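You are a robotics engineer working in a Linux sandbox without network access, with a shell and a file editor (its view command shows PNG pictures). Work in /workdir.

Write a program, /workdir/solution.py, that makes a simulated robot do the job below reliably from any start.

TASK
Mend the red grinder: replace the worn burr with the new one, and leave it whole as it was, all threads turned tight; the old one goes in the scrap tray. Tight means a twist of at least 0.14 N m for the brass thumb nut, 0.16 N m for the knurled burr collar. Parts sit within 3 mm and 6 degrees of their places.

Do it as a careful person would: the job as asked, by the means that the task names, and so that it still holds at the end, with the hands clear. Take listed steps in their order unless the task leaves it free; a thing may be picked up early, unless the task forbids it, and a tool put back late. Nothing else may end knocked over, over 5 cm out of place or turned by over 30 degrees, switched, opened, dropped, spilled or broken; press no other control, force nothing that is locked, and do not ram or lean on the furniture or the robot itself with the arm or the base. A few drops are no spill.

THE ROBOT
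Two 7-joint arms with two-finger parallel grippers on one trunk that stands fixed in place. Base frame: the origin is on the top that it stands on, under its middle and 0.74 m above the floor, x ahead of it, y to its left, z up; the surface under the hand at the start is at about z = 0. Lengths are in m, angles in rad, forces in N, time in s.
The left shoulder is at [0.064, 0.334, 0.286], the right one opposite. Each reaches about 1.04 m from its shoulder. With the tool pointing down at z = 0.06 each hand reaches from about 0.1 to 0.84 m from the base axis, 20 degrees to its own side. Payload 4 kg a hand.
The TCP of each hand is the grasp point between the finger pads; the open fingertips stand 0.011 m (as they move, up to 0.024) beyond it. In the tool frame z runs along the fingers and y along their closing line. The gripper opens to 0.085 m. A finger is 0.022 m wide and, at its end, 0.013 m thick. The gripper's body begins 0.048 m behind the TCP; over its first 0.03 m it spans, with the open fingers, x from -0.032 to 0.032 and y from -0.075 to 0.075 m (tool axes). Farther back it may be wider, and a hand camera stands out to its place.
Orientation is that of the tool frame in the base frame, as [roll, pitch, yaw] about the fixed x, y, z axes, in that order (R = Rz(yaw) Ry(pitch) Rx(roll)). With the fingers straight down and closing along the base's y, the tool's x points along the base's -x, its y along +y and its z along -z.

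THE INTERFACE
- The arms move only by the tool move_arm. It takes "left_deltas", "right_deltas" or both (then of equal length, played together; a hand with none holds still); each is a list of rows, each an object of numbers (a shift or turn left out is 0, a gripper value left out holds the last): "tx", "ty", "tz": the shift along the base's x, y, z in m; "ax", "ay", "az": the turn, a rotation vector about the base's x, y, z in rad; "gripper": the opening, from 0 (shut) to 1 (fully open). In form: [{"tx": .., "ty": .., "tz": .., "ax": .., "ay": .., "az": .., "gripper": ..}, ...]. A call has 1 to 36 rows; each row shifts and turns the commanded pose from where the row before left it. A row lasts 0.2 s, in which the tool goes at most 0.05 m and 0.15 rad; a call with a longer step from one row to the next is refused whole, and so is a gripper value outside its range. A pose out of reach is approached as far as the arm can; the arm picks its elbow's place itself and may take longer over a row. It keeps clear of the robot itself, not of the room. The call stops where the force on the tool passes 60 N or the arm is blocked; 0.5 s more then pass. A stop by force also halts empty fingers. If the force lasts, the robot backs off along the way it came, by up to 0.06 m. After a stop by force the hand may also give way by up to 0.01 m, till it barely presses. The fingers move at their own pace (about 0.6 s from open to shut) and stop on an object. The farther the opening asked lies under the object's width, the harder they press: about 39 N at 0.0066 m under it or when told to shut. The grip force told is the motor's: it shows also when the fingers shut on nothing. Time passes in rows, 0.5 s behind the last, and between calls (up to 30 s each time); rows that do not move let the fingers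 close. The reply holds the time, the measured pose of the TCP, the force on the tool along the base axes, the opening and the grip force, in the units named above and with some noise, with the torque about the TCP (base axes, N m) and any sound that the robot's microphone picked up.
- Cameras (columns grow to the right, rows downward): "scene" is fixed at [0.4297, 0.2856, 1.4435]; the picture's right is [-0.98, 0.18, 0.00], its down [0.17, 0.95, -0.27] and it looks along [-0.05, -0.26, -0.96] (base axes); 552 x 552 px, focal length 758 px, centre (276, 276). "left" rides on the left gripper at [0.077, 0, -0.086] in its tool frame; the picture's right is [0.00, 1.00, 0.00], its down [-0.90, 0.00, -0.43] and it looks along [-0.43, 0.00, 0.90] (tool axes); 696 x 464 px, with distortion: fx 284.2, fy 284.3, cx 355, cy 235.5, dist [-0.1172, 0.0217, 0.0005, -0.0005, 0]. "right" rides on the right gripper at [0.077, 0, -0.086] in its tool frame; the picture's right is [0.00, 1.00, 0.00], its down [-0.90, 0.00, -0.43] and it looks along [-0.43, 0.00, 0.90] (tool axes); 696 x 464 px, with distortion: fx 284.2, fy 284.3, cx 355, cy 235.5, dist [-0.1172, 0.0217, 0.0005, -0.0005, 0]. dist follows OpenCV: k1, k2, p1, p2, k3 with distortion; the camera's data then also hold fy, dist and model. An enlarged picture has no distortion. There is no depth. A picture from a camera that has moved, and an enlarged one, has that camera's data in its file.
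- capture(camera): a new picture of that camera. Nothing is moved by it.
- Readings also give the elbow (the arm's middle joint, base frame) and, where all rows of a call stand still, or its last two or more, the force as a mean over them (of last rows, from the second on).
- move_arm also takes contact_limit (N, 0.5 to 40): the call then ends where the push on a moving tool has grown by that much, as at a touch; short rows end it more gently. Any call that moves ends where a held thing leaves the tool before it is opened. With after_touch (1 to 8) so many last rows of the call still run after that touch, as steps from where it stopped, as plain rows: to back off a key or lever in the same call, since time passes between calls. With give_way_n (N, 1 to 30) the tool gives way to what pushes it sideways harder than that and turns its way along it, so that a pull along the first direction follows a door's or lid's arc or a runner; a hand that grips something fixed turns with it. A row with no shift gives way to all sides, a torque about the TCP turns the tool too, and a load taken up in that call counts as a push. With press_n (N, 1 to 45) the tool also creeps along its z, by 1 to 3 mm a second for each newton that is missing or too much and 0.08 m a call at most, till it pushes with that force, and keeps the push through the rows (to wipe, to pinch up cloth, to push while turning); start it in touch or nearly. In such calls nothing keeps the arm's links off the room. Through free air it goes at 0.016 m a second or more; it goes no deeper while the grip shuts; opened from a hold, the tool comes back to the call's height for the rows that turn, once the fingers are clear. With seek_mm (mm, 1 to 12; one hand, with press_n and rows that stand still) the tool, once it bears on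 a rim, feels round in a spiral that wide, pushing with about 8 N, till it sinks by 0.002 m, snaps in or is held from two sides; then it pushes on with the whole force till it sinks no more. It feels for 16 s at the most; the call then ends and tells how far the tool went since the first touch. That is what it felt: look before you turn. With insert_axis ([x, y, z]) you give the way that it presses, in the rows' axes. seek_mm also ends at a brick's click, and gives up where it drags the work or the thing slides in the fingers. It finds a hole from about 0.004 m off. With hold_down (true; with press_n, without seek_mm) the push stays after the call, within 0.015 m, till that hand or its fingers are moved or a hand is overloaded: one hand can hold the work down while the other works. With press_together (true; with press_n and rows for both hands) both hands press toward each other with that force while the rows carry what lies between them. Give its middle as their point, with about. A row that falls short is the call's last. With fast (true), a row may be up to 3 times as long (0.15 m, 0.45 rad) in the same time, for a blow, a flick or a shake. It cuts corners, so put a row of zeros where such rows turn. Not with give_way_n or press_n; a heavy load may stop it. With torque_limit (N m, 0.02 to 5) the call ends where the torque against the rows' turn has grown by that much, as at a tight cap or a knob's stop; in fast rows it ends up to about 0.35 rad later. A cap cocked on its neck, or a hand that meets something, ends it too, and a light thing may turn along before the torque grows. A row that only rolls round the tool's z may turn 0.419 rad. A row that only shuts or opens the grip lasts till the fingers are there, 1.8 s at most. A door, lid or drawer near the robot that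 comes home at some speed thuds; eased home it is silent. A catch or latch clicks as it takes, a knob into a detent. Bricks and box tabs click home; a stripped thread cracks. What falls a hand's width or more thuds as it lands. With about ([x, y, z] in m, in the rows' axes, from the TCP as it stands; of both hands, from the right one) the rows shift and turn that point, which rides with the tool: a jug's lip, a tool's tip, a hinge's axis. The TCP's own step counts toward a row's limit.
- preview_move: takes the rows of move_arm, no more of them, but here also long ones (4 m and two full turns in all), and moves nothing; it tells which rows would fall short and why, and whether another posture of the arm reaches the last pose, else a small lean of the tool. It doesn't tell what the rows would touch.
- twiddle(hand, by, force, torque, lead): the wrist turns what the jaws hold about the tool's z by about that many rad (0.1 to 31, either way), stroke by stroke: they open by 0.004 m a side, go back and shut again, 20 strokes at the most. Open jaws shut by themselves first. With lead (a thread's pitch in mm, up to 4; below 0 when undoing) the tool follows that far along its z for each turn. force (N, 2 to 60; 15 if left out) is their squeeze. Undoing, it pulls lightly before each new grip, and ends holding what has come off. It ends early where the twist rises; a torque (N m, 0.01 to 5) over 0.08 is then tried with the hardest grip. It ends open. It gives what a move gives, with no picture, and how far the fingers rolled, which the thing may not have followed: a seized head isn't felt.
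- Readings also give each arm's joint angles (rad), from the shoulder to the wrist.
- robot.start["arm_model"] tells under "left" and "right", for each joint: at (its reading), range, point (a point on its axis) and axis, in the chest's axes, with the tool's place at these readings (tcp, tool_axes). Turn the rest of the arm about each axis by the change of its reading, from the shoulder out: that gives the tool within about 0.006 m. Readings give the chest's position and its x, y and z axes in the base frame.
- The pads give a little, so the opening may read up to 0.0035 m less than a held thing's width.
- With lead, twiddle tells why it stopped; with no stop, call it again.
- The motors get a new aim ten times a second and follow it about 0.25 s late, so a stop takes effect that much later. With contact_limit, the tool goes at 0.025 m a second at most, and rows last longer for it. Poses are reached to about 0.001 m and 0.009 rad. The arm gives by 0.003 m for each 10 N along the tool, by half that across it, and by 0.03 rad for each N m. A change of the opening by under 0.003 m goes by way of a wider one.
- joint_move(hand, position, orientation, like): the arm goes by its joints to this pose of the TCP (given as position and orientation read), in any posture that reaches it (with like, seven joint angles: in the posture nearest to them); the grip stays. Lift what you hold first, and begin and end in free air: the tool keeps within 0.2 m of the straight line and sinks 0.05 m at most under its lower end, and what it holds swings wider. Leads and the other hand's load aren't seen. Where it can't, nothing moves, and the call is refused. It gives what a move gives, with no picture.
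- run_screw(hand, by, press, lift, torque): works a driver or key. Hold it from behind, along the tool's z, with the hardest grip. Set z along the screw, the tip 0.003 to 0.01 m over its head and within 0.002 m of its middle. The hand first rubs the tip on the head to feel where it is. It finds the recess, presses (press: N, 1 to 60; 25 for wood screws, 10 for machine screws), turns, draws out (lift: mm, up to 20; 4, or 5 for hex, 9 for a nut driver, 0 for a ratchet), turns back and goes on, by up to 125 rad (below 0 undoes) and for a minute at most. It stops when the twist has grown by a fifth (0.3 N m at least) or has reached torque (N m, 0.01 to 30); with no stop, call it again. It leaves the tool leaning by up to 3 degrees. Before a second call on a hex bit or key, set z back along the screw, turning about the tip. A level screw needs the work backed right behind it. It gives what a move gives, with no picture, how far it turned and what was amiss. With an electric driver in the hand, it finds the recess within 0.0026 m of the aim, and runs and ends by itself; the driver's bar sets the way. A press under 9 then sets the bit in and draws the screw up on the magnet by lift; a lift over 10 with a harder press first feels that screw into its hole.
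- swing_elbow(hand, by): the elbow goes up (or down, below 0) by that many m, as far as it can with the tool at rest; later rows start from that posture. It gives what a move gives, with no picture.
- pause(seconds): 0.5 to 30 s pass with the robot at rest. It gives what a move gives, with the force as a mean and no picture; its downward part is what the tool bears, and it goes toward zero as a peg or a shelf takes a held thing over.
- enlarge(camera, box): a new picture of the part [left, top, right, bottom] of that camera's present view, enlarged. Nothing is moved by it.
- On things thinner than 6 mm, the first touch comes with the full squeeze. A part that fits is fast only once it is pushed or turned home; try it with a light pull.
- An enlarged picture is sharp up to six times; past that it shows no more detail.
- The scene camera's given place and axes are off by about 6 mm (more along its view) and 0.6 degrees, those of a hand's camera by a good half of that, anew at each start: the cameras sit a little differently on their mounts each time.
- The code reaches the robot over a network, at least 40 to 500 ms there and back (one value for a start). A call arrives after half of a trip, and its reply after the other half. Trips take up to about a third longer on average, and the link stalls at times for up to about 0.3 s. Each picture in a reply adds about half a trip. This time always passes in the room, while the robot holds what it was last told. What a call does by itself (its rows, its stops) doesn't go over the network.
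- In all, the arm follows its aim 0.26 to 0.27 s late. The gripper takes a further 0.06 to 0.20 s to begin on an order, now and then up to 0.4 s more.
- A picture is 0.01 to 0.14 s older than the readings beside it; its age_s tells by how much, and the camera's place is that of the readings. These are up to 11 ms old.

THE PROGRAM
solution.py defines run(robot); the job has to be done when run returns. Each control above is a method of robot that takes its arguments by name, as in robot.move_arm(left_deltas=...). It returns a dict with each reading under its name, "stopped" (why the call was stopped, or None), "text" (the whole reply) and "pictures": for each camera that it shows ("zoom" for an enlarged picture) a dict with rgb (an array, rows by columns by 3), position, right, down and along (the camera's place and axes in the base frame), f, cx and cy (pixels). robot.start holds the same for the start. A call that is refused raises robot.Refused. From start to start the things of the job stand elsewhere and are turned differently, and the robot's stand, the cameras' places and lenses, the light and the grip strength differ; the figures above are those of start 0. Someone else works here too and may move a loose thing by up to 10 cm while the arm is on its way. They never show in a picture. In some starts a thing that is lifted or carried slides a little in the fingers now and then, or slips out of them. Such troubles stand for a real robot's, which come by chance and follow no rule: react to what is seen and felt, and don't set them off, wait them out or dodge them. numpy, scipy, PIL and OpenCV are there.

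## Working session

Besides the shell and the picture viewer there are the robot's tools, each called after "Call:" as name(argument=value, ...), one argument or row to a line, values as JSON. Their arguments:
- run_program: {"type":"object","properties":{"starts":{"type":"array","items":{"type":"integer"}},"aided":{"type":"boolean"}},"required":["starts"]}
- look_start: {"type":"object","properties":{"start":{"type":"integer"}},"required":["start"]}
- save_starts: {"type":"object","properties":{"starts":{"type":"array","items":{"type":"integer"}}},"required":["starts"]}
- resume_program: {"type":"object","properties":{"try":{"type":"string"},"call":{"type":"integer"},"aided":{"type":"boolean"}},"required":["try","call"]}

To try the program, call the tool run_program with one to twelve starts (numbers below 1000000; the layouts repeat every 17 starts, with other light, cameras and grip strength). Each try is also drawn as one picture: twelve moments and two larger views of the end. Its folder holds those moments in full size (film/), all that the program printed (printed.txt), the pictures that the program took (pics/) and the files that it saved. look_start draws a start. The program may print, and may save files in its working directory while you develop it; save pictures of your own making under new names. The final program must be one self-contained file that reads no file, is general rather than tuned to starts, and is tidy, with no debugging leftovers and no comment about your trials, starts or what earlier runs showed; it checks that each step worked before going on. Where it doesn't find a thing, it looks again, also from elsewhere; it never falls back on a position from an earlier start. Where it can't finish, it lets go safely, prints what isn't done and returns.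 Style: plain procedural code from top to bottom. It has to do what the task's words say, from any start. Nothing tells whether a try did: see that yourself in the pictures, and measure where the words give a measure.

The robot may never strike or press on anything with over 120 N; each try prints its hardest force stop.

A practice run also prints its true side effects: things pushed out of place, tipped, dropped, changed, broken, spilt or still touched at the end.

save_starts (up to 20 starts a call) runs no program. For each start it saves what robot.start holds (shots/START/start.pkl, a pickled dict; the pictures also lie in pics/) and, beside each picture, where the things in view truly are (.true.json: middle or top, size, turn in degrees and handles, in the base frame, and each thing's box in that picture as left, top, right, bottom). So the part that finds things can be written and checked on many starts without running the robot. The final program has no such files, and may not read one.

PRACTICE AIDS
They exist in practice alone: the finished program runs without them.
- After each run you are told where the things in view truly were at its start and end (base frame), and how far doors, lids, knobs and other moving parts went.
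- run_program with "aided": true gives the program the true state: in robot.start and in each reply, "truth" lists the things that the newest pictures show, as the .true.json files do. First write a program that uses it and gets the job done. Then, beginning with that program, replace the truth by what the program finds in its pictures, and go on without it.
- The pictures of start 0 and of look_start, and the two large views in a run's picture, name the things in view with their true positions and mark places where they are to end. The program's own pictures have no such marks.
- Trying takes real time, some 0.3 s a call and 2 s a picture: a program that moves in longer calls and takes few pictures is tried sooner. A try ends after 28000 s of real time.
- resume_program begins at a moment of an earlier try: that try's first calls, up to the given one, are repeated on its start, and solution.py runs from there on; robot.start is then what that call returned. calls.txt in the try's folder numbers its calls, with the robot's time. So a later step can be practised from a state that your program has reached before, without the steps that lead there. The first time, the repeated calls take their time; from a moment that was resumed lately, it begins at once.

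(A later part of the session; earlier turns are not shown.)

View /workdir/v/a.png

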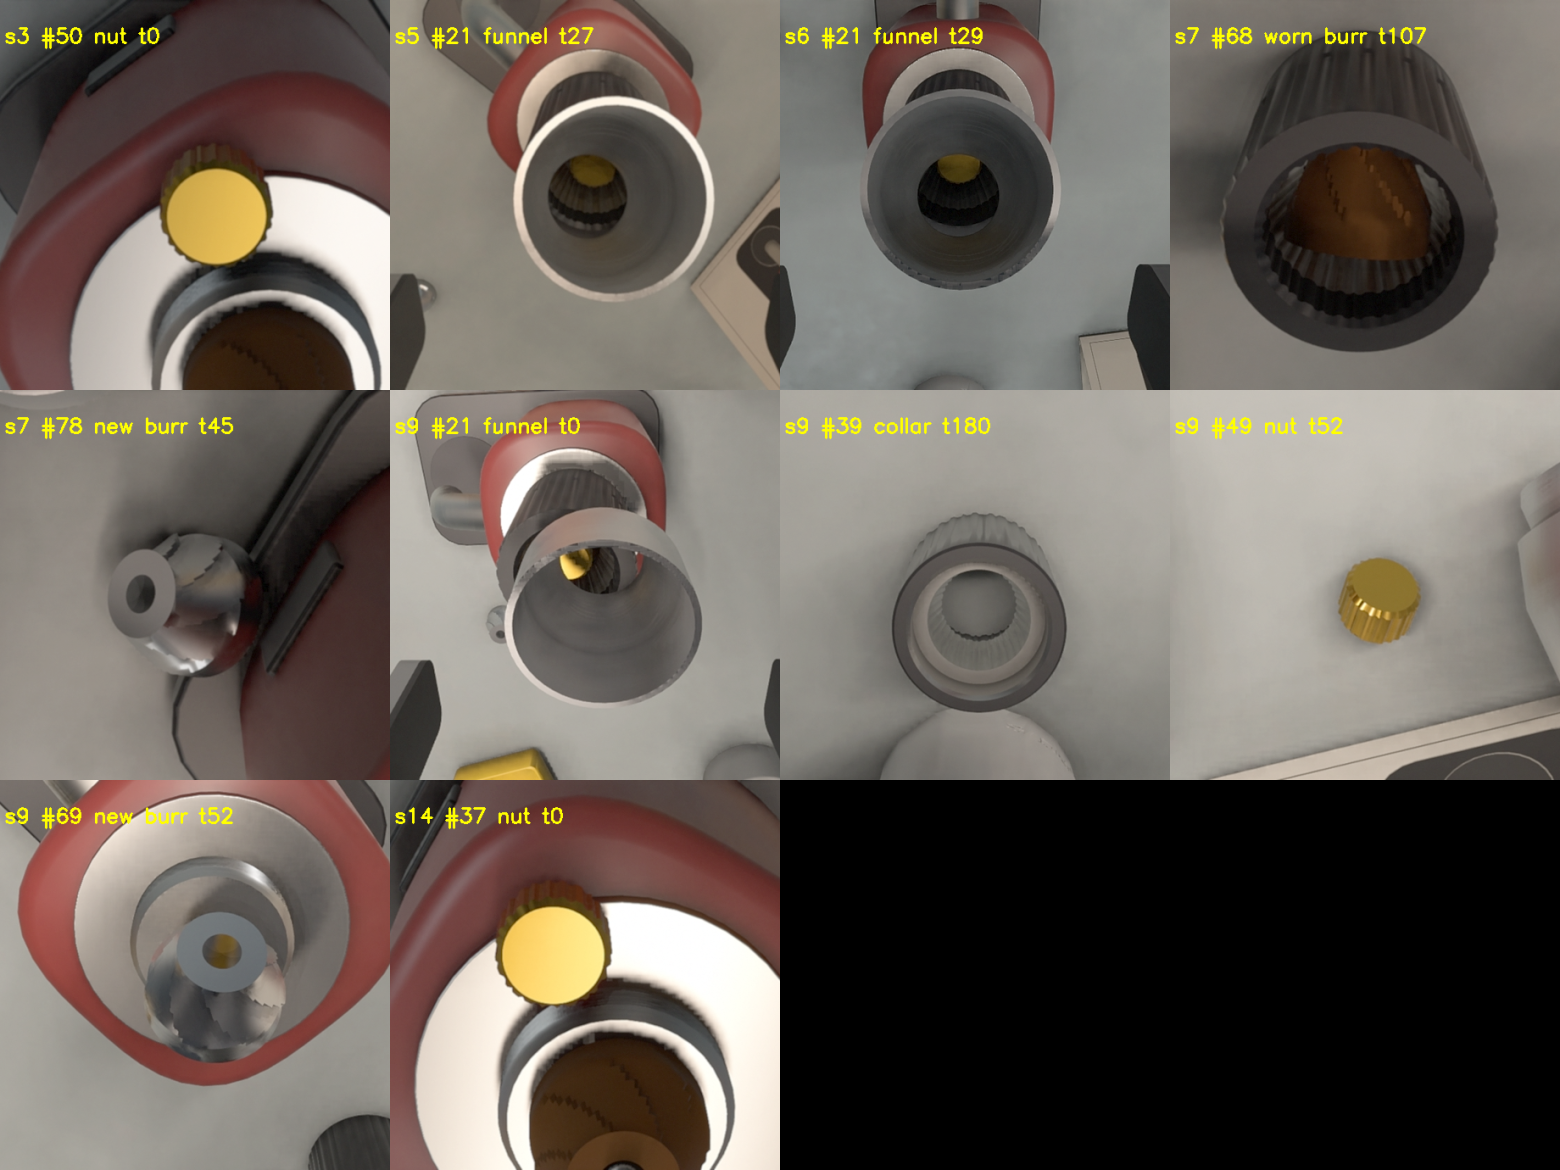

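```bash
cd /workdir && wc -l main.py && sed -n 1,450p main.py
```

```text
1280 main.py
"""Replace the worn burr of the red grinder.

The right hand does the work and its camera does the looking. Every part is a solid of
revolution, found by laying its outline over the edges of a picture.

A body is (name, foot, axis): a part, the middle of its underside, and the way to its top.
A pose is (x, y, z, yaw, lean) of the hand; lean turns it about the closing line, camera up.
"""
import cv2
import numpy as np
from scipy.spatial.transform import Rotation


class Slipped(Exception):
    """The held part has left the fingers."""


class Stuck(Exception):
    """The job can't go on."""


def describe(profile, rims, lying=(), waist=(0, 0), seat=0, entry=0, pitch=0, turns=0):
    """A part, from its measures in mm.

    profile: (radius, height) corners of half its section; rims: which corners are sharp;
    lying: (tilt in degrees, height of the middle) of the ways it rests on its side;
    waist: the heights between which it is gripped; seat: height of its foot when fitted;
    entry: height of its foot where it first meets the grinder; pitch, turns: its thread.
    """
    inside = np.zeros((800, 280), np.uint8)
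    cv2.fillPoly(inside, [np.round(np.array(profile) * 4).astype(np.int32)], 1)
    profile = np.array(profile) / 1000
    return dict(profile=profile, rims=rims, inside=cv2.erode(inside, np.ones((5, 5), np.uint8)) > 0,
                radius=profile[:, 0].max(), height=profile[:, 1].max(), lying=lying,
                waist=np.array(waist) / 1000, seat=seat / 1000, entry=entry / 1000,
                lead=pitch / 1000 / (2 * np.pi), thread=turns * 2 * np.pi)


BURR = describe([(5.6, 0), (17, 0), (17, 6.5), (10, 24), (4.3, 24), (4.3, 1.3)], [0, 1, 3, 4],
                lying=[(115, 14)], waist=(3, 4), seat=152, entry=186)
PARTS = {
    'grinder': describe([(0, 130), (39.8, 130), (39.8, 140), (23, 140), (23, 149), (20.9, 152), (4, 152),
                         (4, 174), (3, 174), (3, 185), (2.4, 186), (0, 186)], [2, 3, 5, 10]),
    'worn burr': BURR,
    'new burr': BURR,
    'nut': describe([(4.3, 0), (7.9, 0), (7.9, 2), (10.3, 2.9), (10.3, 13.5), (9, 15), (0, 15), (0, 12), (3, 12),
                     (3, 1.3)], [0, 1, 2, 5], lying=[(90, 10.4)], waist=(7, 9), seat=176, entry=186, pitch=1, turns=6),
    'collar': describe([(23.5, 0), (29, 0), (30, 1.5), (30, 64.5), (29, 66), (22.5, 66), (19, 56), (14, 33),
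                        (23.5, 13)], [0, 1, 4, 5], lying=[(90, 30)], waist=(21, 45), seat=140, entry=153,
                       pitch=1.5, turns=2),
    'funnel': describe([(16.9, 0), (19, 0), (20.6, 4), (20.6, 11), (25, 11), (30, 27), (30, 56), (27.7, 56),
                        (27.7, 28), (16.5, 9)], [0, 1, 4, 6, 7], lying=[(90, 30), (73, 29)], waist=(36, 38),
                       seat=195, entry=206),
}
GRINDER_TOP, GRINDER_BASE = 0.140, 0.014
BASE_SIZE, BASE_AHEAD = np.array([0.187, 0.120]), 0.032
TRAY_SIZE, TRAY_RIM, TRAY_FLOOR = np.array([0.130, 0.100]), 0.028, 0.004
TIGHT, TIGHT_ENOUGH = 0.30, 0.22  # N m: the twist aimed at, and the least if the fingers slide first

UP = np.array([0.0, 0.0, 1.0])
FULL_OPENING = 0.085
HIGH = 0.33  # the hand passes over everything at this height
LOOKOUT = 0.42
YAW_LOW, YAW_EASY, YAW_HIGH = -4.65, -2.4, -0.55  # the wrist's range, for the hand pointing down
YAWS = np.linspace(-4.2, -0.6, 13)
LEANS = np.radians([48, -38])
HOME = np.array([0.38, -0.2, 0.45, -np.pi / 2, 0])
HOME_POSTURE = [0.4, 0.2, 0, 1.4, 0, 1.6, 1.1]
LEFT_LOOKOUT = np.array([0.3, 0.08, 0.45, -np.pi / 2, 0])
LEFT_REST = np.array([0.27, 0.45, 0.45])
CELL = 0.0025
CELLS = np.dstack(np.meshgrid(np.arange(-0.15, 0.9, CELL), np.arange(-0.8, 0.55, CELL), [0.0], indexing='ij'))

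# How far a fit may stray from its guess: shifts along, then turns about x, y, z.
STANDING = np.array([0.003, 0.003, 0.0005, 0.003, 0.003, 0.01])
RESTING = np.array([0.003, 0.003, 0.0005, 0.03, 0.03, 0.3])
PROPPED = np.array([0.005, 0.005, 0.006, 0.3, 0.3, 0.3])
SLIDING = np.array([0.0007, 0.0007, 0.004, 0.04, 0.04, 0.01])
MOUNTING = np.array([0.004, 0.004, 0.006, 0.006, 0.006, 0.006])
FOUND = 0.5  # the share of an outline that must lie on edges

arm = {}     # the robot, its last reply, the pose it is aimed at and what it holds
camera = {}  # the hand camera's lens and its place on the hand
world = {}   # the bodies, the tray, the grinder's heading and a map of the table


# ---------------------------------------------------------------- geometry

def unit(vector):
    return vector / np.maximum(np.linalg.norm(vector, axis=-1, keepdims=True), 1e-9)


def level(angle):
    """The level direction at this angle from x."""
    return np.array([np.cos(angle), np.sin(angle), 0])


def apart(a, b):
    """Distance seen from above."""
    return np.linalg.norm(a[..., :2] - b[..., :2], axis=-1)


def grid(reach, step, heights=(0,)):
    """Shifts that fill a disc, at each of the heights."""
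    line = np.arange(-round(reach / step), round(reach / step) + 1) * step
    return np.array([(x, y, z) for x in line for y in line if np.hypot(x, y) < reach * 1.02 for z in heights])


def within(points, centre, angle, size):
    """Which points lie over a rectangle."""
    sides = np.column_stack([level(angle), level(angle + np.pi / 2)])
    return (np.abs((points - centre) @ sides) < size / 2).all(-1)


def middle(body):
    name, foot, axis = body
    return foot + axis * PARTS[name]['height'] / 2


def tilt(body):
    return np.arccos(np.clip(body[2][2], -1, 1))


def span(body):
    """The heights of a body's lowest and highest point."""
    name, foot, axis = body
    radii, heights = PARTS[name]['profile'].T
    centres, sag = foot[2] + heights * axis[2], radii * np.hypot(*axis[:2])
    return (centres - sag).min(), (centres + sag).max()


def girth(body):
    """The radius of a body seen from above."""
    part = PARTS[body[0]]
    return np.hypot(part['radius'], part['height'] / 2 * np.sin(tilt(body)))


def rest_poses(name, point):
    """The ways in which a part can rest on a level surface at this point."""
    part = PARTS[name]
    poses = [(UP, part['height'] / 2), (-UP, part['height'] / 2)]
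    for degrees, height in part['lying']:
        poses += [(np.sin(np.radians(degrees)) * level(heading) + np.cos(np.radians(degrees)) * UP, height / 1000)
                  for heading in np.arange(0, 2 * np.pi, 0.0027 / part['radius'])]
    return [[(name, point + height * UP - axis * part['height'] / 2, axis)] for axis, height in poses]


def attitude(poses):
    return Rotation.from_euler('yz', np.stack([poses[..., 4] + np.pi, poses[..., 3]], -1))


def raised(pose, by):
    return pose + [0, 0, by, 0, 0]


def fingertip(opening):
    """How far the fingertips stand beyond the TCP."""
    return np.interp(opening, [0.021, 0.034, 0.047, 0.061, 0.085], [0.0243, 0.0232, 0.0217, 0.0187, 0.0107])


# ---------------------------------------------------------------- pictures

def project(picture, points):
    seen = (points - picture['eye']) @ picture['axes']
    plane = seen[..., :2] / np.maximum(seen[..., 2:], 1e-3)
    if 'dist' in picture:
        square = np.minimum((plane ** 2).sum(-1, keepdims=True), 9)
        plane = plane * (1 + picture['dist'][0] * square + picture['dist'][1] * square ** 2)
    return plane * picture['f'] + [picture['cx'], picture['cy']]


def pixel_size(picture, points):
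    return (points - picture['eye']) @ picture['axes'][:, 2] / picture['f']


def sample(image, pixels):
    pixels = pixels.astype(np.float32)
    return cv2.remap(image, pixels[..., 0], pixels[..., 1], cv2.INTER_LINEAR)


def given_axes(picture):
    return np.column_stack([picture['right'], picture['down'], picture['along']])


def placed(picture, mount):
    """The picture with the places of the hand and of the camera, which sits off by mount."""
    axes = given_axes(picture)
    position, tool = picture['position'] - camera['bias'], axes @ camera['axes'].T
    return dict(picture, eye=position + axes @ mount[:3], axes=axes @ Rotation.from_rotvec(mount[3:]).as_matrix(),
                tcp=position - tool @ camera['offset'], tool=tool)


def develop(picture):
    """Add the slopes of the picture and the directions of its edges, as doubled angles."""
    image = cv2.GaussianBlur(picture['rgb'].astype(np.float32), (0, 0), 1.3)
    gx, gy = cv2.Sobel(image, -1, 1, 0, scale=0.125), cv2.Sobel(image, -1, 0, 1, scale=0.125)
    grain = max(2.2 * np.median(np.hypot(gx, gy).max(2)), 0.35)
    edges = cv2.Canny((gx * 100).astype(np.int16), (gy * 100).astype(np.int16), 100 * grain, 160 * grain,
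                      L2gradient=True) > 0
    ways = unit(np.dstack([(gx * gx - gy * gy).sum(2), (2 * gx * gy).sum(2)])) * edges[..., None]
    return dict(placed(picture, camera['mount']), gx=gx, gy=gy, grain=grain, ways=ways.astype(np.float32),
                opening=arm['reply']['right_opening'])


def capture():
    return develop(arm['robot'].capture(camera='right')['pictures']['right'])


def zoom(point, radius):
    """An enlarged picture of the ball about this point."""
    view = dict(camera['lens'], eye=arm['at'] + arm['tool'].apply(camera['offset']),
                axes=arm['tool'].as_matrix() @ camera['axes'])
    size = np.array(view['rgb'].shape[1::-1])
    half = np.clip(1.1 * radius / pixel_size(view, point), size[1] / 12, size[1] / 2)
    centre = np.clip(project(view, point), half, size - half)
    box = [int(corner) for corner in (*(centre - half), *(centre + half))]
    return develop(arm['robot'].enlarge(camera='right', box=box)['pictures']['zoom'])


def in_view(picture, points):
    """Which points are in the picture and not behind the gripper."""
    pixels = project(picture, points)
    seen = ((pixels > 2) & (pixels < np.array(picture['rgb'].shape[1::-1]) - 3)).all(-1)
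    eye = (picture['eye'] - picture['tcp']) @ picture['tool']
    rays = (points - picture['eye']) @ picture['tool']
    for plane in (0.013, 0, -0.013):
        part = (eye[0] - plane) / np.maximum(-rays[..., 0], 1e-6)
        out = np.abs(eye[1] + part * rays[..., 1]) - picture['opening'] / 2
        depth = eye[2] + part * rays[..., 2]
        finger = ((depth < fingertip(picture['opening']) + 0.002) & (out > -0.001)
                  & (out < 0.016 + np.maximum(0, 0.005 - depth)))
        seen &= ~((part < 1) & (finger | (depth < -0.028)))
    return seen


# ---------------------------------------------------------------- fitting outlines to edges

def hidden(points, eye, bodies):
    """Which points have one of the bodies between them and the eye."""
    rays = points[:, None] + unit(eye - points)[:, None] * np.arange(0.001, 0.13, 0.0012)[:, None]
    blocked = np.zeros(len(points), bool)
    for name, foot, axis in bodies:
        height = (rays - foot) @ axis
        radius = np.sqrt(np.abs(((rays - foot) ** 2).sum(-1) - height ** 2))
        row, column = np.clip(height * 4000 + 0.5, 0, 799), np.clip(radius * 4000 + 0.5, 0, 279)
        blocked |= (PARTS[name]['inside'][row.astype(int), column.astype(int)] & (height > 0)).any(1)
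    return blocked


def outline(picture, bodies, others=()):
    """Points and tangents along the rims and the contour of the bodies, as far as they show."""
    points, tangents = [], []
    for name, foot, axis in bodies:
        part = PARTS[name]
        step = 0.001 + part['radius'] / 25
        eye_height = (picture['eye'] - foot) @ axis
        toward = picture['eye'] - foot - eye_height * axis
        eye_radius, toward = np.linalg.norm(toward), unit(toward)
        across = np.cross(axis, toward)
        faces = np.roll(part['profile'], -1, 0) - part['profile']
        for i, (radius, height) in enumerate(part['profile']):
            angles = np.linspace(0, 2 * np.pi, int(2 * np.pi * radius / step), endpoint=False)
            below, above = [rise * (eye_radius * np.cos(angles) - radius) > flare * (eye_height - height)
                            for flare, rise in (faces[i - 1], faces[i])]
            convex = faces[i - 1, 0] * faces[i, 1] > faces[i - 1, 1] * faces[i, 0]
            angles = angles[below | above if i in part['rims'] else (below ^ above) & convex][:, None]
            points.append(foot + height * axis + radius * (np.cos(angles) * toward + np.sin(angles) * across))
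            tangents.append(np.cos(angles) * across - np.sin(angles) * toward)
            flare, rise = faces[i]
            grazing = (radius + flare / rise * (eye_height - height)) / eye_radius if rise > step else 1
            for side in (-1, 1) if abs(grazing) < 1 else ():
                out = grazing * toward + side * np.sqrt(1 - grazing ** 2) * across
                line, count = rise * axis + flare * out, int(rise / step)
                points.append(foot + height * axis + radius * out + np.outer((np.arange(count) + 0.5) / count, line))
                tangents.append(np.tile(unit(line), (count, 1)))
    points, tangents = np.vstack(points), np.vstack(tangents)
    seen = in_view(picture, points) & ~hidden(points, picture['eye'], [*bodies, *others])
    return points[seen], tangents[seen]


def normals(picture, points, tangents):
    return unit(project(picture, points + 1e-4 * tangents) - project(picture, points))[:, ::-1] * [1, -1]


def spread(picture, point, tolerance):
    """The directions of the edges, widened by a tolerance in metres at this point."""
    width = max(1.0, tolerance / pixel_size(picture, point))
    field = cv2.GaussianBlur(picture['ways'], (0, 0), width) * (2.5 * width)
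    return (field / np.maximum(np.linalg.norm(field, axis=2, keepdims=True), 1)).astype(np.float32)


def support(picture, field, points, tangents, shifts):
    """For each shift, the share of the outline that runs along edges."""
    x, y = normals(picture, points, tangents).T
    ways = np.column_stack([x * x - y * y, 2 * x * y])
    return (sample(field, project(picture, points + shifts[:, None])) * ways).sum(2).mean(1)


def trace(picture, points, tangents, reach):
    """The outline's points that have an edge within reach, with that edge's pixel and normal."""
    pixels, normal = project(picture, points), normals(picture, points, tangents)
    reach = max(2.5, reach / pixel_size(picture, points[0]))
    steps = np.linspace(-reach, reach, 41)
    lines = pixels[:, None] + normal[:, None] * steps[:, None]
    gx, gy = sample(picture['gx'], lines), sample(picture['gy'], lines)
    x, y = normal.T[..., None, None]
    across, along = np.linalg.norm(gx * x + gy * y, axis=2), np.linalg.norm(gy * x - gx * y, axis=2)
    peaks = (across >= np.roll(across, 1, 1)) & (across >= np.roll(across, -1, 1))
    peaks &= (across > 1.5 * picture['grain']) & (across > 2 * along) & (np.abs(steps) < reach)
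    merit = peaks * np.sqrt(across) * np.exp(-1.5 * (steps / reach) ** 2)
    found = merit.max(1) > 0
    return points[found], (pixels + normal * steps[merit.argmax(1)][:, None])[found], normal[found]


def misses(picture, points, pixels, normal):
    """How far, in metres, the points lie from their edges."""
    return ((project(picture, points) - pixels) * normal).sum(1) * pixel_size(picture, points)


def adjust(misses_of, unknowns, slack, rounds=6):
    """Robust least squares, with each unknown expected within its slack of zero."""
    for _ in range(rounds):
        miss = misses_of(unknowns)
        slope = np.column_stack([(misses_of(unknowns + 1e-5 * one) - miss) / 1e-5 for one in np.eye(len(slack))])
        weight = 1 / (1 + (miss / 0.0003) ** 2) / 0.0008 ** 2
        unknowns = unknowns - np.linalg.solve(slope.T @ (weight[:, None] * slope) + np.diag(slack ** -2),
                                              slope.T @ (weight * miss) + unknowns / slack ** 2)
    return unknowns


def refine(picture, bodies, others, slack, reach):
    """Shift and turn the bodies, as one, until their outline lies on the edges."""
    pivot, motion, moved = middle(bodies[0]), np.zeros(6), bodies

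    def carried(arms, by):
        return Rotation.from_rotvec(by[3:]).apply(arms) + pivot + by[:3]

    for reach in (reach, 0.6 * reach, 0.0006):
        points, tangents = outline(picture, moved, others)
        if len(points) < 20:
            break
        points, pixels, normal = trace(picture, points, tangents, reach)
        if len(points) < 10:
            break
        arms = Rotation.from_rotvec(-motion[3:]).apply(points - pivot - motion[:3])
        motion = adjust(lambda by: misses(picture, carried(arms, by), pixels, normal), motion, slack)
        moved = [(name, carried(foot - pivot, motion), Rotation.from_rotvec(motion[3:]).apply(axis))
                 for name, foot, axis in bodies]
    return moved


def locate(picture, guesses, others, slack, reach, heights=(0,)):
    """Fit each guess (a list of bodies) within reach of its place; give the best and its score."""
    step = np.clip(reach / 10, 0.001, 0.003)
    shifts, point = grid(reach, step, heights), middle(guesses[0][0])
    field, rough = spread(picture, point, 0.55 * step), []
    for bodies in guesses:
        points, tangents = outline(picture, bodies, others)
        if len(points) >= 20:
            thin = 1 + len(points) // 150
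            scores = support(picture, field, points[::thin], tangents[::thin], shifts)
            shifted = [(name, foot + shifts[scores.argmax()], axis) for name, foot, axis in bodies]
            rough.append(((scores.max() - 0.25) * len(points), shifted))
    field, fine = spread(picture, point, 0.0004), [(-np.inf, guesses[0], 0.0)]
    for _, bodies in sorted(rough, key=lambda entry: -entry[0])[:6]:
        bodies = refine(picture, bodies, others, slack, max(step, 0.0012))
        points, tangents = outline(picture, bodies, others)
        if len(points) >= 20:
            score = support(picture, field, points, tangents, np.zeros((1, 3)))[0]
            fine.append(((score - 0.25) * len(points), bodies, score))
    return max(fine, key=lambda entry: entry[0])[1:]


# ---------------------------------------------------------------- colours and the table from above

def tints(rgb):
    """Brightness, redness and yellowness on a log scale, so that light only adds to them."""
    red, green, blue = np.moveaxis(np.log(rgb + 3.0), -1, 0)
    return np.stack([(red + green + blue) / 3, red - green, green - blue], -1).astype(np.float32)


def overhead(picture, height):
    """The tints at this height over each cell, measured from the table's, and which cells show."""
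    points = CELLS + height * UP
    seen = in_view(picture, points)
    tint = sample(tints(cv2.GaussianBlur(picture['rgb'].astype(np.float32), (0, 0), 1)), project(picture, points))
    table = seen & world['table']
    table_tint = np.median(tint[table if table.any() else seen], 0)
    world.setdefault('tint', table_tint)
    return tint - table_tint, seen


def right_colour(picture, body):
    """Tell brass, rust and the grey metals apart."""
    points = outline(picture, [body])[0]
    inner = project(picture, (points + points.mean(0)) / 2)[None]
    _, red, yellow = np.median(tints(sample(picture['rgb'], inner)[0]), 0) - world['tint']
    if body[0] == 'nut':
        return yellow > 0.35
    return red > 0.35 if body[0] == 'worn burr' else red < 0.35


def disc(radius):
    size = 2 * int(radius / CELL) + 1
    return cv2.getStructuringElement(cv2.MORPH_ELLIPSE, (size, size))


def morph(mask, operation, radius):
    return cv2.morphologyEx(mask.astype(np.uint8), operation, disc(radius)) > 0


def patches(mask, least_area):
    """The connected parts of a mask, largest first."""
    _, labels, stats, _ = cv2.connectedComponentsWithStats(mask.astype(np.uint8))
    areas = stats[:, cv2.CC_STAT_AREA] * CELL ** 2
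    return [labels == i for i in np.argsort(-areas) if i and areas[i] > least_area]


def texture(tint):
    """For each cell the strength of an edge there, its direction, and whether it is bare table."""
    gx, gy = [cv2.Sobel(tint[..., 0], -1, *order, scale=0.125) for order in ((1, 0), (0, 1))]
    strength = np.clip((np.hypot(gx, gy) - 0.012) / 0.03, 0, 1)
    bare = (np.abs(cv2.blur(tint[..., 2] - tint[..., 1], (3, 3))) < 0.04) & (strength < 0.5) & (tint[..., 0] > -0.7)
    return strength, strength[..., None] * unit(np.dstack([gx * gx - gy * gy, 2 * gx * gy])), bare


def bare_table(picture):
    tint, seen = overhead(picture, 0)
    bare = morph(seen & texture(tint)[2], cv2.MORPH_OPEN, 0.012)
    return np.any([np.zeros_like(bare), *patches(bare, 0.03)], axis=0)


def likely_places(picture, name):
    """Points of the table with something of this part's size on them, the likeliest first."""
    radius = 1.25 * PARTS[name]['radius'] + 0.004
    tint, seen = overhead(picture, PARTS[name]['height'] / 2)
    strength, ways, bare = texture(tint)
    inner = disc(radius).astype(np.float32)
    ring = disc(radius + 0.02).astype(np.float32)
    ring -= np.pad(inner, (len(ring) - len(inner)) // 2)

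    def mean(image, window):
        return cv2.filter2D(image.astype(np.float32), -1, window / window.sum())

    curved = mean(strength * seen, inner) - np.linalg.norm(mean(ways * seen[..., None], inner), axis=2)
    merit = np.sqrt(np.maximum(curved, 0)) * mean(bare & seen, ring) ** 2 * seen
    merit = cv2.GaussianBlur(merit * morph(world['table'], cv2.MORPH_DILATE, 0.03), (0, 0), 0.15 * radius / CELL)
    peaks = (merit == cv2.dilate(merit, disc(radius))) & (merit > 0.08)
    return CELLS[peaks][np.argsort(-merit[peaks])]
```

```bash
cd /workdir && sed -n 450,900p main.py
```

```text
def see_tray(picture):
    """Note the yellow tray's place, if the picture shows it whole."""
    tint, seen = overhead(picture, TRAY_RIM)
    for patch in patches(seen & (tint[..., 2] > 0.6) & (tint[..., 1] < 0.7), 0.006):
        centre, size, degrees = cv2.minAreaRect(CELLS[patch][:, :2].astype(np.float32))
        if (np.abs(np.sort(size)[::-1] - TRAY_SIZE) < 0.015).all():
            world['tray'] = (np.r_[centre, 0], np.radians(degrees + 90 * (size[1] > size[0])))
            return True
    return False


# ---------------------------------------------------------------- what stands where

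def grinder_axis():
    return world['bodies']['grinder'][1]


def base_middle():
    return grinder_axis() + BASE_AHEAD * level(world['heading'])


def on_axis(body):
    return apart(body[1], grinder_axis()) < 0.006 and body[1][2] > 0.13 and tilt(body) < 0.3


def stack():
    """The grinder and the parts that are on it."""
    return [body for name, body in world['bodies'].items() if name == 'grinder' or on_axis(body)]


def stack_top():
    return max(span(body)[1] for body in stack())


def in_tray(point):
    return 'tray' in world and within(point, *world['tray'], TRAY_SIZE)


def floor_at(point):
    """The point of the table, the tray or the grinder's base under this one."""
    on_base = within(point, base_middle(), world['heading'], BASE_SIZE)
    return np.r_[point[:2], GRINDER_BASE if on_base else TRAY_FLOOR if in_tray(point) else 0]


def obstacles(without=None):
    """Everything in the hand's way, as upright cylinders: x, y, radius, top."""
    found = [(*middle(body)[:2], girth(body), span(body)[1])
             for name, body in world['bodies'].items() if name not in ('grinder', without)]
    if 'heading' in world:
        ahead, beside = level(world['heading']), level(world['heading'] + np.pi / 2)
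        spindle_top = PARTS['grinder']['height']
        pieces = [(0, 0, 0.004, spindle_top), (0, 0, 0.023, BURR['seat']), (0.07, 0, 0.02, 0.11)]
        pieces += [(a, b, 0.03, GRINDER_TOP) for a in (-0.02, 0.02) for b in (-0.022, 0.022)]
        pieces += [(a, b, 0.03, GRINDER_BASE) for a in np.linspace(-0.032, 0.096, 5) for b in (-0.03, 0.03)]
        found += [(*(grinder_axis() + a * ahead + b * beside)[:2], radius, top) for a, b, radius, top in pieces]
    if 'tray' in world:
        centre, angle = world['tray']
        long, short = TRAY_SIZE[0] / 2 * level(angle), TRAY_SIZE[1] / 2 * level(angle + np.pi / 2)
        found += [(*(centre + side * a + along * b)[:2], 0.003, TRAY_RIM) for a, b in ((long, short), (short, long))
                  for side in (-1, 1) for along in np.linspace(-1, 1, 9)]
    return np.array(found + world['clutter']).reshape(-1, 4)


def hand_shape(poses, opening):
    """The hand and what it holds at each pose, as upright cylinders: x, y, radius, bottom."""
    balls = [(0, 0, -0.09, 0.045), (0.083, 0, -0.098, 0.022), (0.05, 0, -0.1, 0.02), (-0.04, 0, -0.105, 0.025)]
    balls += [(0, 0, z, 0.05) for z in (-0.16, -0.22, -0.28, -0.33)]
    for side in (-1, 1):
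        balls += [(0, side * (opening / 2 + 0.005), fingertip(opening) - 0.009, 0.009),
                  (0, side * (opening / 2 + 0.016), -0.025, 0.02),
                  (0, side * 0.052, -0.06, 0.025), (0.06, side * 0.03, -0.145, 0.028)]
    balls = np.array(balls)
    shapes = []
    for pose, tool in zip(poses, attitude(poses).as_matrix()):
        centres = pose[:3] + balls[:, :3] @ tool.T
        shapes.append(np.column_stack([centres[:, :2], balls[:, 3], centres[:, 2] - balls[:, 3]]))
        if arm['held']:
            body = held_body(pose[:3], tool)
            shapes[-1] = np.vstack([shapes[-1], (*middle(body)[:2], girth(body), span(body)[0])])
    return np.array(shapes)


def gaps(poses, opening, without=None):
    """Sideways and upward gaps, for each pose, piece of the hand and obstacle."""
    hand, things = hand_shape(poses, opening)[:, :, None].astype(np.float32), obstacles(without).astype(np.float32)
    return apart(hand, things) - hand[..., 2] - things[:, 2], hand[..., 3] - things[:, 3]


def rise_needed(poses, opening):
    """How far each pose has to be raised for the hand to be well clear of everything."""
    sideways, upward = gaps(poses, opening)
    return np.where(sideways < 0.02, 0.015 - upward, 0).max((1, 2), initial=0)


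def crowding(poses, opening, without=None):
    """For each pose, how hemmed in the hand is, and its narrowest gap."""
    room = np.maximum(*gaps(poses, opening, without)).min(2, initial=1)
    return np.linalg.norm(np.maximum(0.03 - room, 0), axis=1), room.min(1)


# ---------------------------------------------------------------- moving the arm

def note(reply):
    arm.update(reply=reply, at=np.array(reply['right_position']),
               tool=Rotation.from_euler('xyz', reply['right_orientation']))


def aim(position, tool):
    """Record where the arm is aimed. The last joint tells which whole turn the yaw is in."""
    closing, fingers = tool.apply([[0, 1, 0], [0, 0, 1]])
    yaw = np.arctan2(-closing[0], closing[1])
    yaw += 2 * np.pi * round((arm['reply']['right_joint angles'][6] - 2.2 - yaw) / (2 * np.pi))
    arm.update(aim=np.r_[position, yaw, np.arctan2(-fingers @ level(yaw), -fingers[2])], aim_tool=tool)


def row(shift=(0, 0, 0), turn=(0, 0, 0)):
    return dict(zip(('tx', 'ty', 'tz', 'ax', 'ay', 'az'), map(float, (*shift, *turn))))


def send(rows, **options):
    """Play rows; true if they ran to their end and the hand arrived."""
    note(arm['robot'].move_arm(right_deltas=rows, **options))
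    position, tool = arm['aim'][:3], arm['aim_tool']
    for one in rows:
        position = position + [one.get(key, 0) for key in ('tx', 'ty', 'tz')]
        tool = Rotation.from_rotvec([one.get(key, 0) for key in ('ax', 'ay', 'az')]) * tool
    arrived = (not arm['reply']['stopped'] and 'press_n' not in options
               and np.linalg.norm(position - arm['at']) < 0.015 and (tool * arm['tool'].inv()).magnitude() < 0.15)
    aim(*((position, tool) if arrived else (arm['at'], arm['tool'])))
    if arm['held'] and arm['reply']['right_opening'] < PARTS[arm['held'][0]]['radius']:
        world['lost'], arm['held'] = arm['at'], None
        raise Slipped
    return arrived


def rows_through(poses, step, turn_step=0.14):
    rows, last, last_tool = [], arm['aim'], arm['aim_tool']
    for pose in poses:
        count = 1 + int(max(np.linalg.norm((pose - last)[:3]) / step, np.linalg.norm((pose - last)[3:]) / turn_step))
        for between in np.linspace(last, pose, count + 1)[1:]:
            tool = attitude(between)
            turn = (tool * last_tool.inv()).as_rotvec()
            pieces = 1 + int(np.linalg.norm(turn) / (1.05 * turn_step))
            rows += [row((between - last)[:3] / pieces, turn / pieces)] * pieces
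            last, last_tool = between, tool
    return rows


def move(*poses, step=0.045, **options):
    rows = rows_through(poses, step)
    return all(send(rows[i:i + 36], **options) for i in range(0, len(rows), 36))


def feel(pose, step=0.005, limit=6):
    """Go to a pose slowly; false if the hand touched something first."""
    return move(pose, step=step, contact_limit=limit)


def settle(pose):
    """Take out what the friction in the joints leaves of the way."""
    for _ in range(4):
        error = pose[:3] - arm['at']
        if np.linalg.norm(error[:2]) < 0.0006 and abs(error[2]) < 0.001 or np.linalg.norm(error) > 0.015:
            return
        send([row(0.7 * error), {}])


def set_opening(opening):
    send([dict(gripper=float(min(opening / FULL_OPENING, 1))), {}])


def reachable(pose):
    over = np.r_[pose[:2], max(pose[2], 0.2), pose[3:]]
    rows = rows_through([np.r_[arm['aim'][:2], max(arm['aim'][2], 0.2), arm['aim'][3:]], over, pose], 0.2, 0.6)
    return 'fall short' not in arm['robot'].preview_move(right_deltas=rows)['text']


def go_home():
    """Rise, and bring the arm into a posture that leaves the wrist free to roll both ways."""
    if arm['aim'][2] < HIGH + 0.02:
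        move(raised(arm['aim'], HIGH + 0.04 - arm['aim'][2]))
    try:
        note(arm['robot'].joint_move(hand='right', position=HOME[:3].tolist(), like=HOME_POSTURE,
                                     orientation=attitude(HOME).as_euler('xyz').tolist()))
        aim(arm['at'], arm['tool'])
    except arm['robot'].Refused:
        move(HOME)


def travel(pose, without=None):
    """Go to a pose, no higher than it takes to pass over everything; false if it is out of reach."""
    for attempt in range(2):
        start, opening = arm['aim'], arm['reply']['right_opening']
        count = 2 + int(max(apart(pose, start) / 0.035, np.linalg.norm((pose - start)[3:]) / 0.135))
        path = np.linspace(start, pose, count)
        if apart(pose, start) > 0.015 or np.linalg.norm((pose - start)[3:]) > 0.15:
            rise = np.maximum(rise_needed(path, opening), 0.075 - hand_shape(path, opening)[..., 3].min(1))
            ramps = path[:, 2] + rise - 0.04 * np.abs(np.arange(count) - np.arange(count)[:, None])
            path[:, 2] = ramps.max(1)
        narrow = crowding(pose[None], opening, without)[1][0] < 0.008
        if move(*path) and feel(pose) if narrow else move(*path, pose):
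            return True
        if not attempt:
            go_home()
    return False


def go(pose, without=None):
    if not travel(pose, without):
        raise Stuck(f'the hand could not get to {np.round(pose[:3], 2)}')


# ---------------------------------------------------------------- finding things

def viewpoints(near):
    """Poses high over the table from which all of it can be seen, the nearest first."""
    spots = CELLS[::80, ::80][world['table'][::80, ::80]]
    spots = spots[(np.abs(apart(spots, arm['shoulder']) - 0.47) < 0.25) & (np.linalg.norm(spots, axis=1) > 0.2)]
    spots = [near, near, *spots[np.argsort(apart(spots, near))]]
    return [np.r_[spot[:2], HIGH + 0.03, (-3.9, -0.9)[i % 2], 0] for i, spot in enumerate(spots)]


def near_views(point):
    """Poses from which the camera sees this point from close by, the freest first."""
    poses = np.array([np.r_[point[:2], point[2] + 0.13, yaw, 0] for yaw in YAWS])
    poses[:, 2] += rise_needed(poses, FULL_OPENING)
    eyes = poses[:, :3] + attitude(poses).apply(camera['offset'])
    cost = poses[:, 2] - np.minimum(apart(eyes, grinder_axis()), 0.15) + 0.002 * np.abs(YAWS - YAW_EASY)
    return poses[np.argsort(cost)]


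def put_stack_at(point):
    for name, foot, axis in stack():
        world['bodies'][name] = (name, np.r_[point[:2], foot[2]], axis)


def see_axis(reach):
    """Measure the grinder's axis from where the hand is; true if it was within reach."""
    picture = zoom(grinder_axis() + (GRINDER_TOP + stack_top()) / 2 * UP, 0.05 + reach)
    held = [held_body(picture['tcp'], picture['tool'])] if arm['held'] else []
    bodies, score = locate(picture, [stack()], held, STANDING if camera['mount'].any() else MOUNTING, reach)
    if score > 0.4:
        put_stack_at(bodies[0][1])
    return score > 0.4


def find_grinder():
    """Look over the table for red things until one of them is the grinder."""
    for pose in [HOME, *viewpoints(HOME[:3])[2:]]:
        if not travel(np.r_[pose[:2], HOME[2], pose[3:]]):
            continue
        tint, seen = overhead(capture(), 0.11)
        red = morph(seen & (tint[..., 1] > 0.45) & (tint[..., 2] < 0.4), cv2.MORPH_CLOSE, 0.04)
        for patch in patches(red, 0.001)[:3]:
            put_stack_at(CELLS[patch].mean(0))
            if see_axis(0.06):
                return
    raise Stuck('the grinder was not found')


def over_grinder(height, yaw):
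    """Bring the hand over the grinder, and measure where its axis is now."""
    for _ in range(3):
        go(np.r_[grinder_axis()[:2], height, yaw, 0])
        if not see_axis(0.01):
            find_grinder()
        elif apart(arm['at'], grinder_axis()) < 0.006:
            return
    raise Stuck('the grinder does not show clearly')


def calibrate():
    """Find how the camera sits on the hand, from several views of the grinder; true if they agree."""
    views, places, readings = [], [], []
    world['lookouts'] = []
    for yaw, height, aside in ((-0.8, LOOKOUT, 0), (-0.8, 0.285, 0), (-2.35, 0.3, 0.05), (-2.35, LOOKOUT, 0),
                               (-3.9, 0.285, 0), (-3.9, LOOKOUT, 0)):
        go(np.r_[(grinder_axis() + aside * level(yaw + np.pi / 2))[:2], height, yaw, 0])
        send([{}])
        picture = zoom(grinder_axis() + 0.22 * UP, 0.065)
        places.append(np.hstack([arm['tool'].as_matrix(), np.eye(3)[:, :2]]))
        readings.append(picture['position'] - arm['at'])
        bodies, score = locate(picture, [stack()], [], MOUNTING, 0.025, np.arange(-0.012, 0.013, 0.003))
        if score > FOUND:
            points, pixels, normal = trace(picture, *outline(picture, bodies), 0.0006)
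            upright = Rotation.align_vectors(UP, bodies[0][2])[0]
            views.append((picture, upright.apply(points - bodies[0][1]), pixels, normal))
        if height == LOOKOUT:
            world['lookouts'].append((arm['aim'], capture()))
    if len(views) < 4:
        return False
    fit = np.linalg.lstsq(np.vstack(places), np.concatenate(readings), rcond=None)[0]
    camera.update(offset=fit[:3], bias=np.r_[fit[3:], 0])

    def misses_of(unknowns):
        foot = grinder_axis() + np.r_[unknowns[6:], 0]
        return np.concatenate([misses(placed(picture, unknowns[:6]), foot + points, pixels, normal)
                               for picture, points, pixels, normal in views])

    fit = adjust(misses_of, np.zeros(8), np.r_[MOUNTING, 0.01, 0.01], rounds=25)
    if np.median(np.abs(misses_of(fit))) > 0.0003:
        return False
    camera['mount'] = fit[:6]
    world['lookouts'] = [(pose, placed(picture, fit[:6])) for pose, picture in world['lookouts']]
    put_stack_at(grinder_axis() + np.r_[fit[6:], 0])
    return True


def map_table(pictures):
    """Note the table, the grinder's heading, and as clutter all else that stands on the table."""
    table = np.any([bare_table(picture) for picture in pictures], axis=0)
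    covered = cv2.distanceTransform((~table).astype(np.uint8), cv2.DIST_L2, 3).clip(0, 0.015 / CELL)
    near = apart(CELLS, grinder_axis()) < 0.15
    world['heading'] = max(np.radians(np.arange(0, 360, 3)), key=lambda heading: covered[near][
        within(CELLS[near], grinder_axis() + BASE_AHEAD * level(heading), heading, BASE_SIZE)].sum())
    hull = np.zeros(table.shape, np.uint8)
    cv2.fillConvexPoly(hull, cv2.convexHull(cv2.findNonZero(table.astype(np.uint8))), 1)
    known = within(CELLS, base_middle(), world['heading'], BASE_SIZE + 0.06)
    known |= within(CELLS, *world['tray'], TRAY_SIZE + 0.05) | (apart(CELLS, world['bodies']['new burr'][1]) < 0.045)
    world['table'] = table | known & (hull > 0)
    clutter = morph(morph(hull, cv2.MORPH_ERODE, 0.02) & ~world['table'], cv2.MORPH_OPEN, 0.005)
    fringe = CELLS[clutter & ~morph(clutter, cv2.MORPH_ERODE, 0.003)]
    world['clutter'] = [(x, y, 0.005, 0.28) for x, y in np.unique(np.round(fringe[:, :2] / 0.015), axis=0) * 0.015]


def find_tray(near):
    for pose in viewpoints(near):
        if travel(pose) and see_tray(capture()):
            return
    raise Stuck('the scrap tray was not found')


def examine(name, point, reach):
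    """Look closely from where the hand is; give the part if it rests within reach of the point."""
    part = PARTS[name]
    picture = zoom(point + part['height'] / 2 * UP, reach + np.hypot(part['radius'], part['height'] / 2))
    others = [body for body in world['bodies'].values() if body[0] != name and apart(body[1], point) < 0.15]
    (body,), score = locate(picture, rest_poses(name, point), others, RESTING, reach)
    if 0.3 < score < 0.6:
        near = np.r_[middle(body)[:2], point[2]]
        (propped,), better = locate(picture, rest_poses(name, near), others, PROPPED, 0.012, (-0.007, 0, 0.007))
        if better > score + 0.1:
            body, score = propped, better
    taken = any(np.linalg.norm(middle(body) - middle(other)) < 0.012 for other in others)
    return body if score > FOUND and not taken and right_colour(picture, body) else None


def examine_axis(name):
    """Look from over the grinder; give the part if it is on the axis."""
    part = PARTS[name]
    guess = (name, grinder_axis() + part['seat'] * UP, UP)
    picture = zoom(middle(guess) + 0.015 * UP, part['radius'] + 0.025)
    others = [body for body in stack() if body[0] != name]
    (body,), score = locate(picture, [[guess]], others, SLIDING, 0.002, np.arange(-0.002, 0.036, 0.001))
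    return body if score > FOUND and right_colour(picture, body) else None


def search(name, near):
    """Look all over the table, in the tray and on the grinder for a part."""
    reach = 0.012 + PARTS[name]['radius']
    for i, pose in enumerate(viewpoints(near)):
        if not travel(pose):
            continue
        picture = capture()
        see_tray(picture)
        places = [point for point in likely_places(picture, name)
                  if all(apart(point, middle(body)) > girth(body) for body in world['bodies'].values())][:4]
        places = [(floor_at(point) if 'heading' in world else point, reach) for point in places]
        if i % 2 and 'heading' in world:
            places += [(world['tray'][0] + TRAY_FLOOR * UP, 0.06), (grinder_axis() + GRINDER_TOP * UP, 0.05),
                       (floor_at(grinder_axis() + 0.085 * level(world['heading'])), 0.06)]
        for point, radius in places:
            body = in_view(picture, point[None])[0] and examine(name, point, radius)
            if body:
                return body
    raise Stuck(f'the {name} was not found')


def find(name):
    """Look for a part where it was last, then everywhere; note and give its body."""
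    last = world['bodies'].get(name)
    if last and on_axis(last):
        over_grinder(stack_top() + 0.045, np.clip(arm['aim'][3], YAW_LOW, YAW_HIGH))
        body = examine_axis(name)
    elif last:
        pose = upright_grips(last)[0]
        floor = floor_at(last[1]) if span(last)[0] < 0.1 else np.r_[last[1][:2], GRINDER_TOP]
        body = (travel(np.r_[pose[:2], floor[2] + 0.13, pose[3:]])
                and examine(name, np.r_[middle(last)[:2], floor[2]], 0.02))
    else:
        set_opening(FULL_OPENING)
        body = None
        if apart(world['lost'], grinder_axis()) < 0.08:
            go(np.r_[grinder_axis()[:2], HIGH, arm['aim'][3], 0])
            body = examine_axis(name)
    world['bodies'].pop(name, None)
    world['bodies'][name] = body or search(name, middle(last) if last else world['lost'])
    return world['bodies'][name]


def survey():
    """Find the grinder, the tray and the new burr, calibrate the camera and map the table."""
    for _ in range(3):
        find_grinder()
        if calibrate():
            break
    else:
        raise Stuck('the camera could not be calibrated on the grinder')
    go(LEFT_LOOKOUT)
    world['lookouts'].append((LEFT_LOOKOUT, capture()))
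    pictures = [picture for _, picture in world['lookouts']]
    world['table'] = morph(np.any([bare_table(picture) for picture in pictures], axis=0), cv2.MORPH_CLOSE, 0.03)
    if not any(see_tray(picture) for picture in pictures[::-1]):
        find_tray(LEFT_LOOKOUT)
    places = likely_places(pictures[-1], 'new burr')[:2]
    burr = next(filter(None, (examine('new burr', point, 0.025) for point in places)), None)
    world['bodies']['new burr'] = burr or search('new burr', HOME)
    map_table(pictures)


# ---------------------------------------------------------------- gripping and setting down

def held_body(position, tool):
    name, foot, axis = arm['held']
    return name, position + tool @ foot, tool @ axis


def hold(body, position, tool):
    name, foot, axis = body
    arm['held'] = (name, (foot - position) @ tool, axis @ tool)
    world['bodies'].pop(name, None)


def see_held():
    """Measure how the part sits in the fingers; give its body, or None if it sits askew."""
    guess = held_body(arm['at'], arm['tool'].as_matrix())
    part = PARTS[guess[0]]
    picture = zoom(guess[1] + 0.8 * part['height'] * UP, part['radius'] + 0.015)
    (body,), score = locate(picture, [[guess]], stack(), SLIDING, 0.003, np.arange(-0.012, 0.008, 0.001))
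    if score < FOUND or tilt(body) > 0.07:
        return None
    hold(body, picture['tcp'], picture['tool'])
    return body


def wide_enough(name):
    return min(2 * PARTS[name]['radius'] + 0.02, FULL_OPENING)
```

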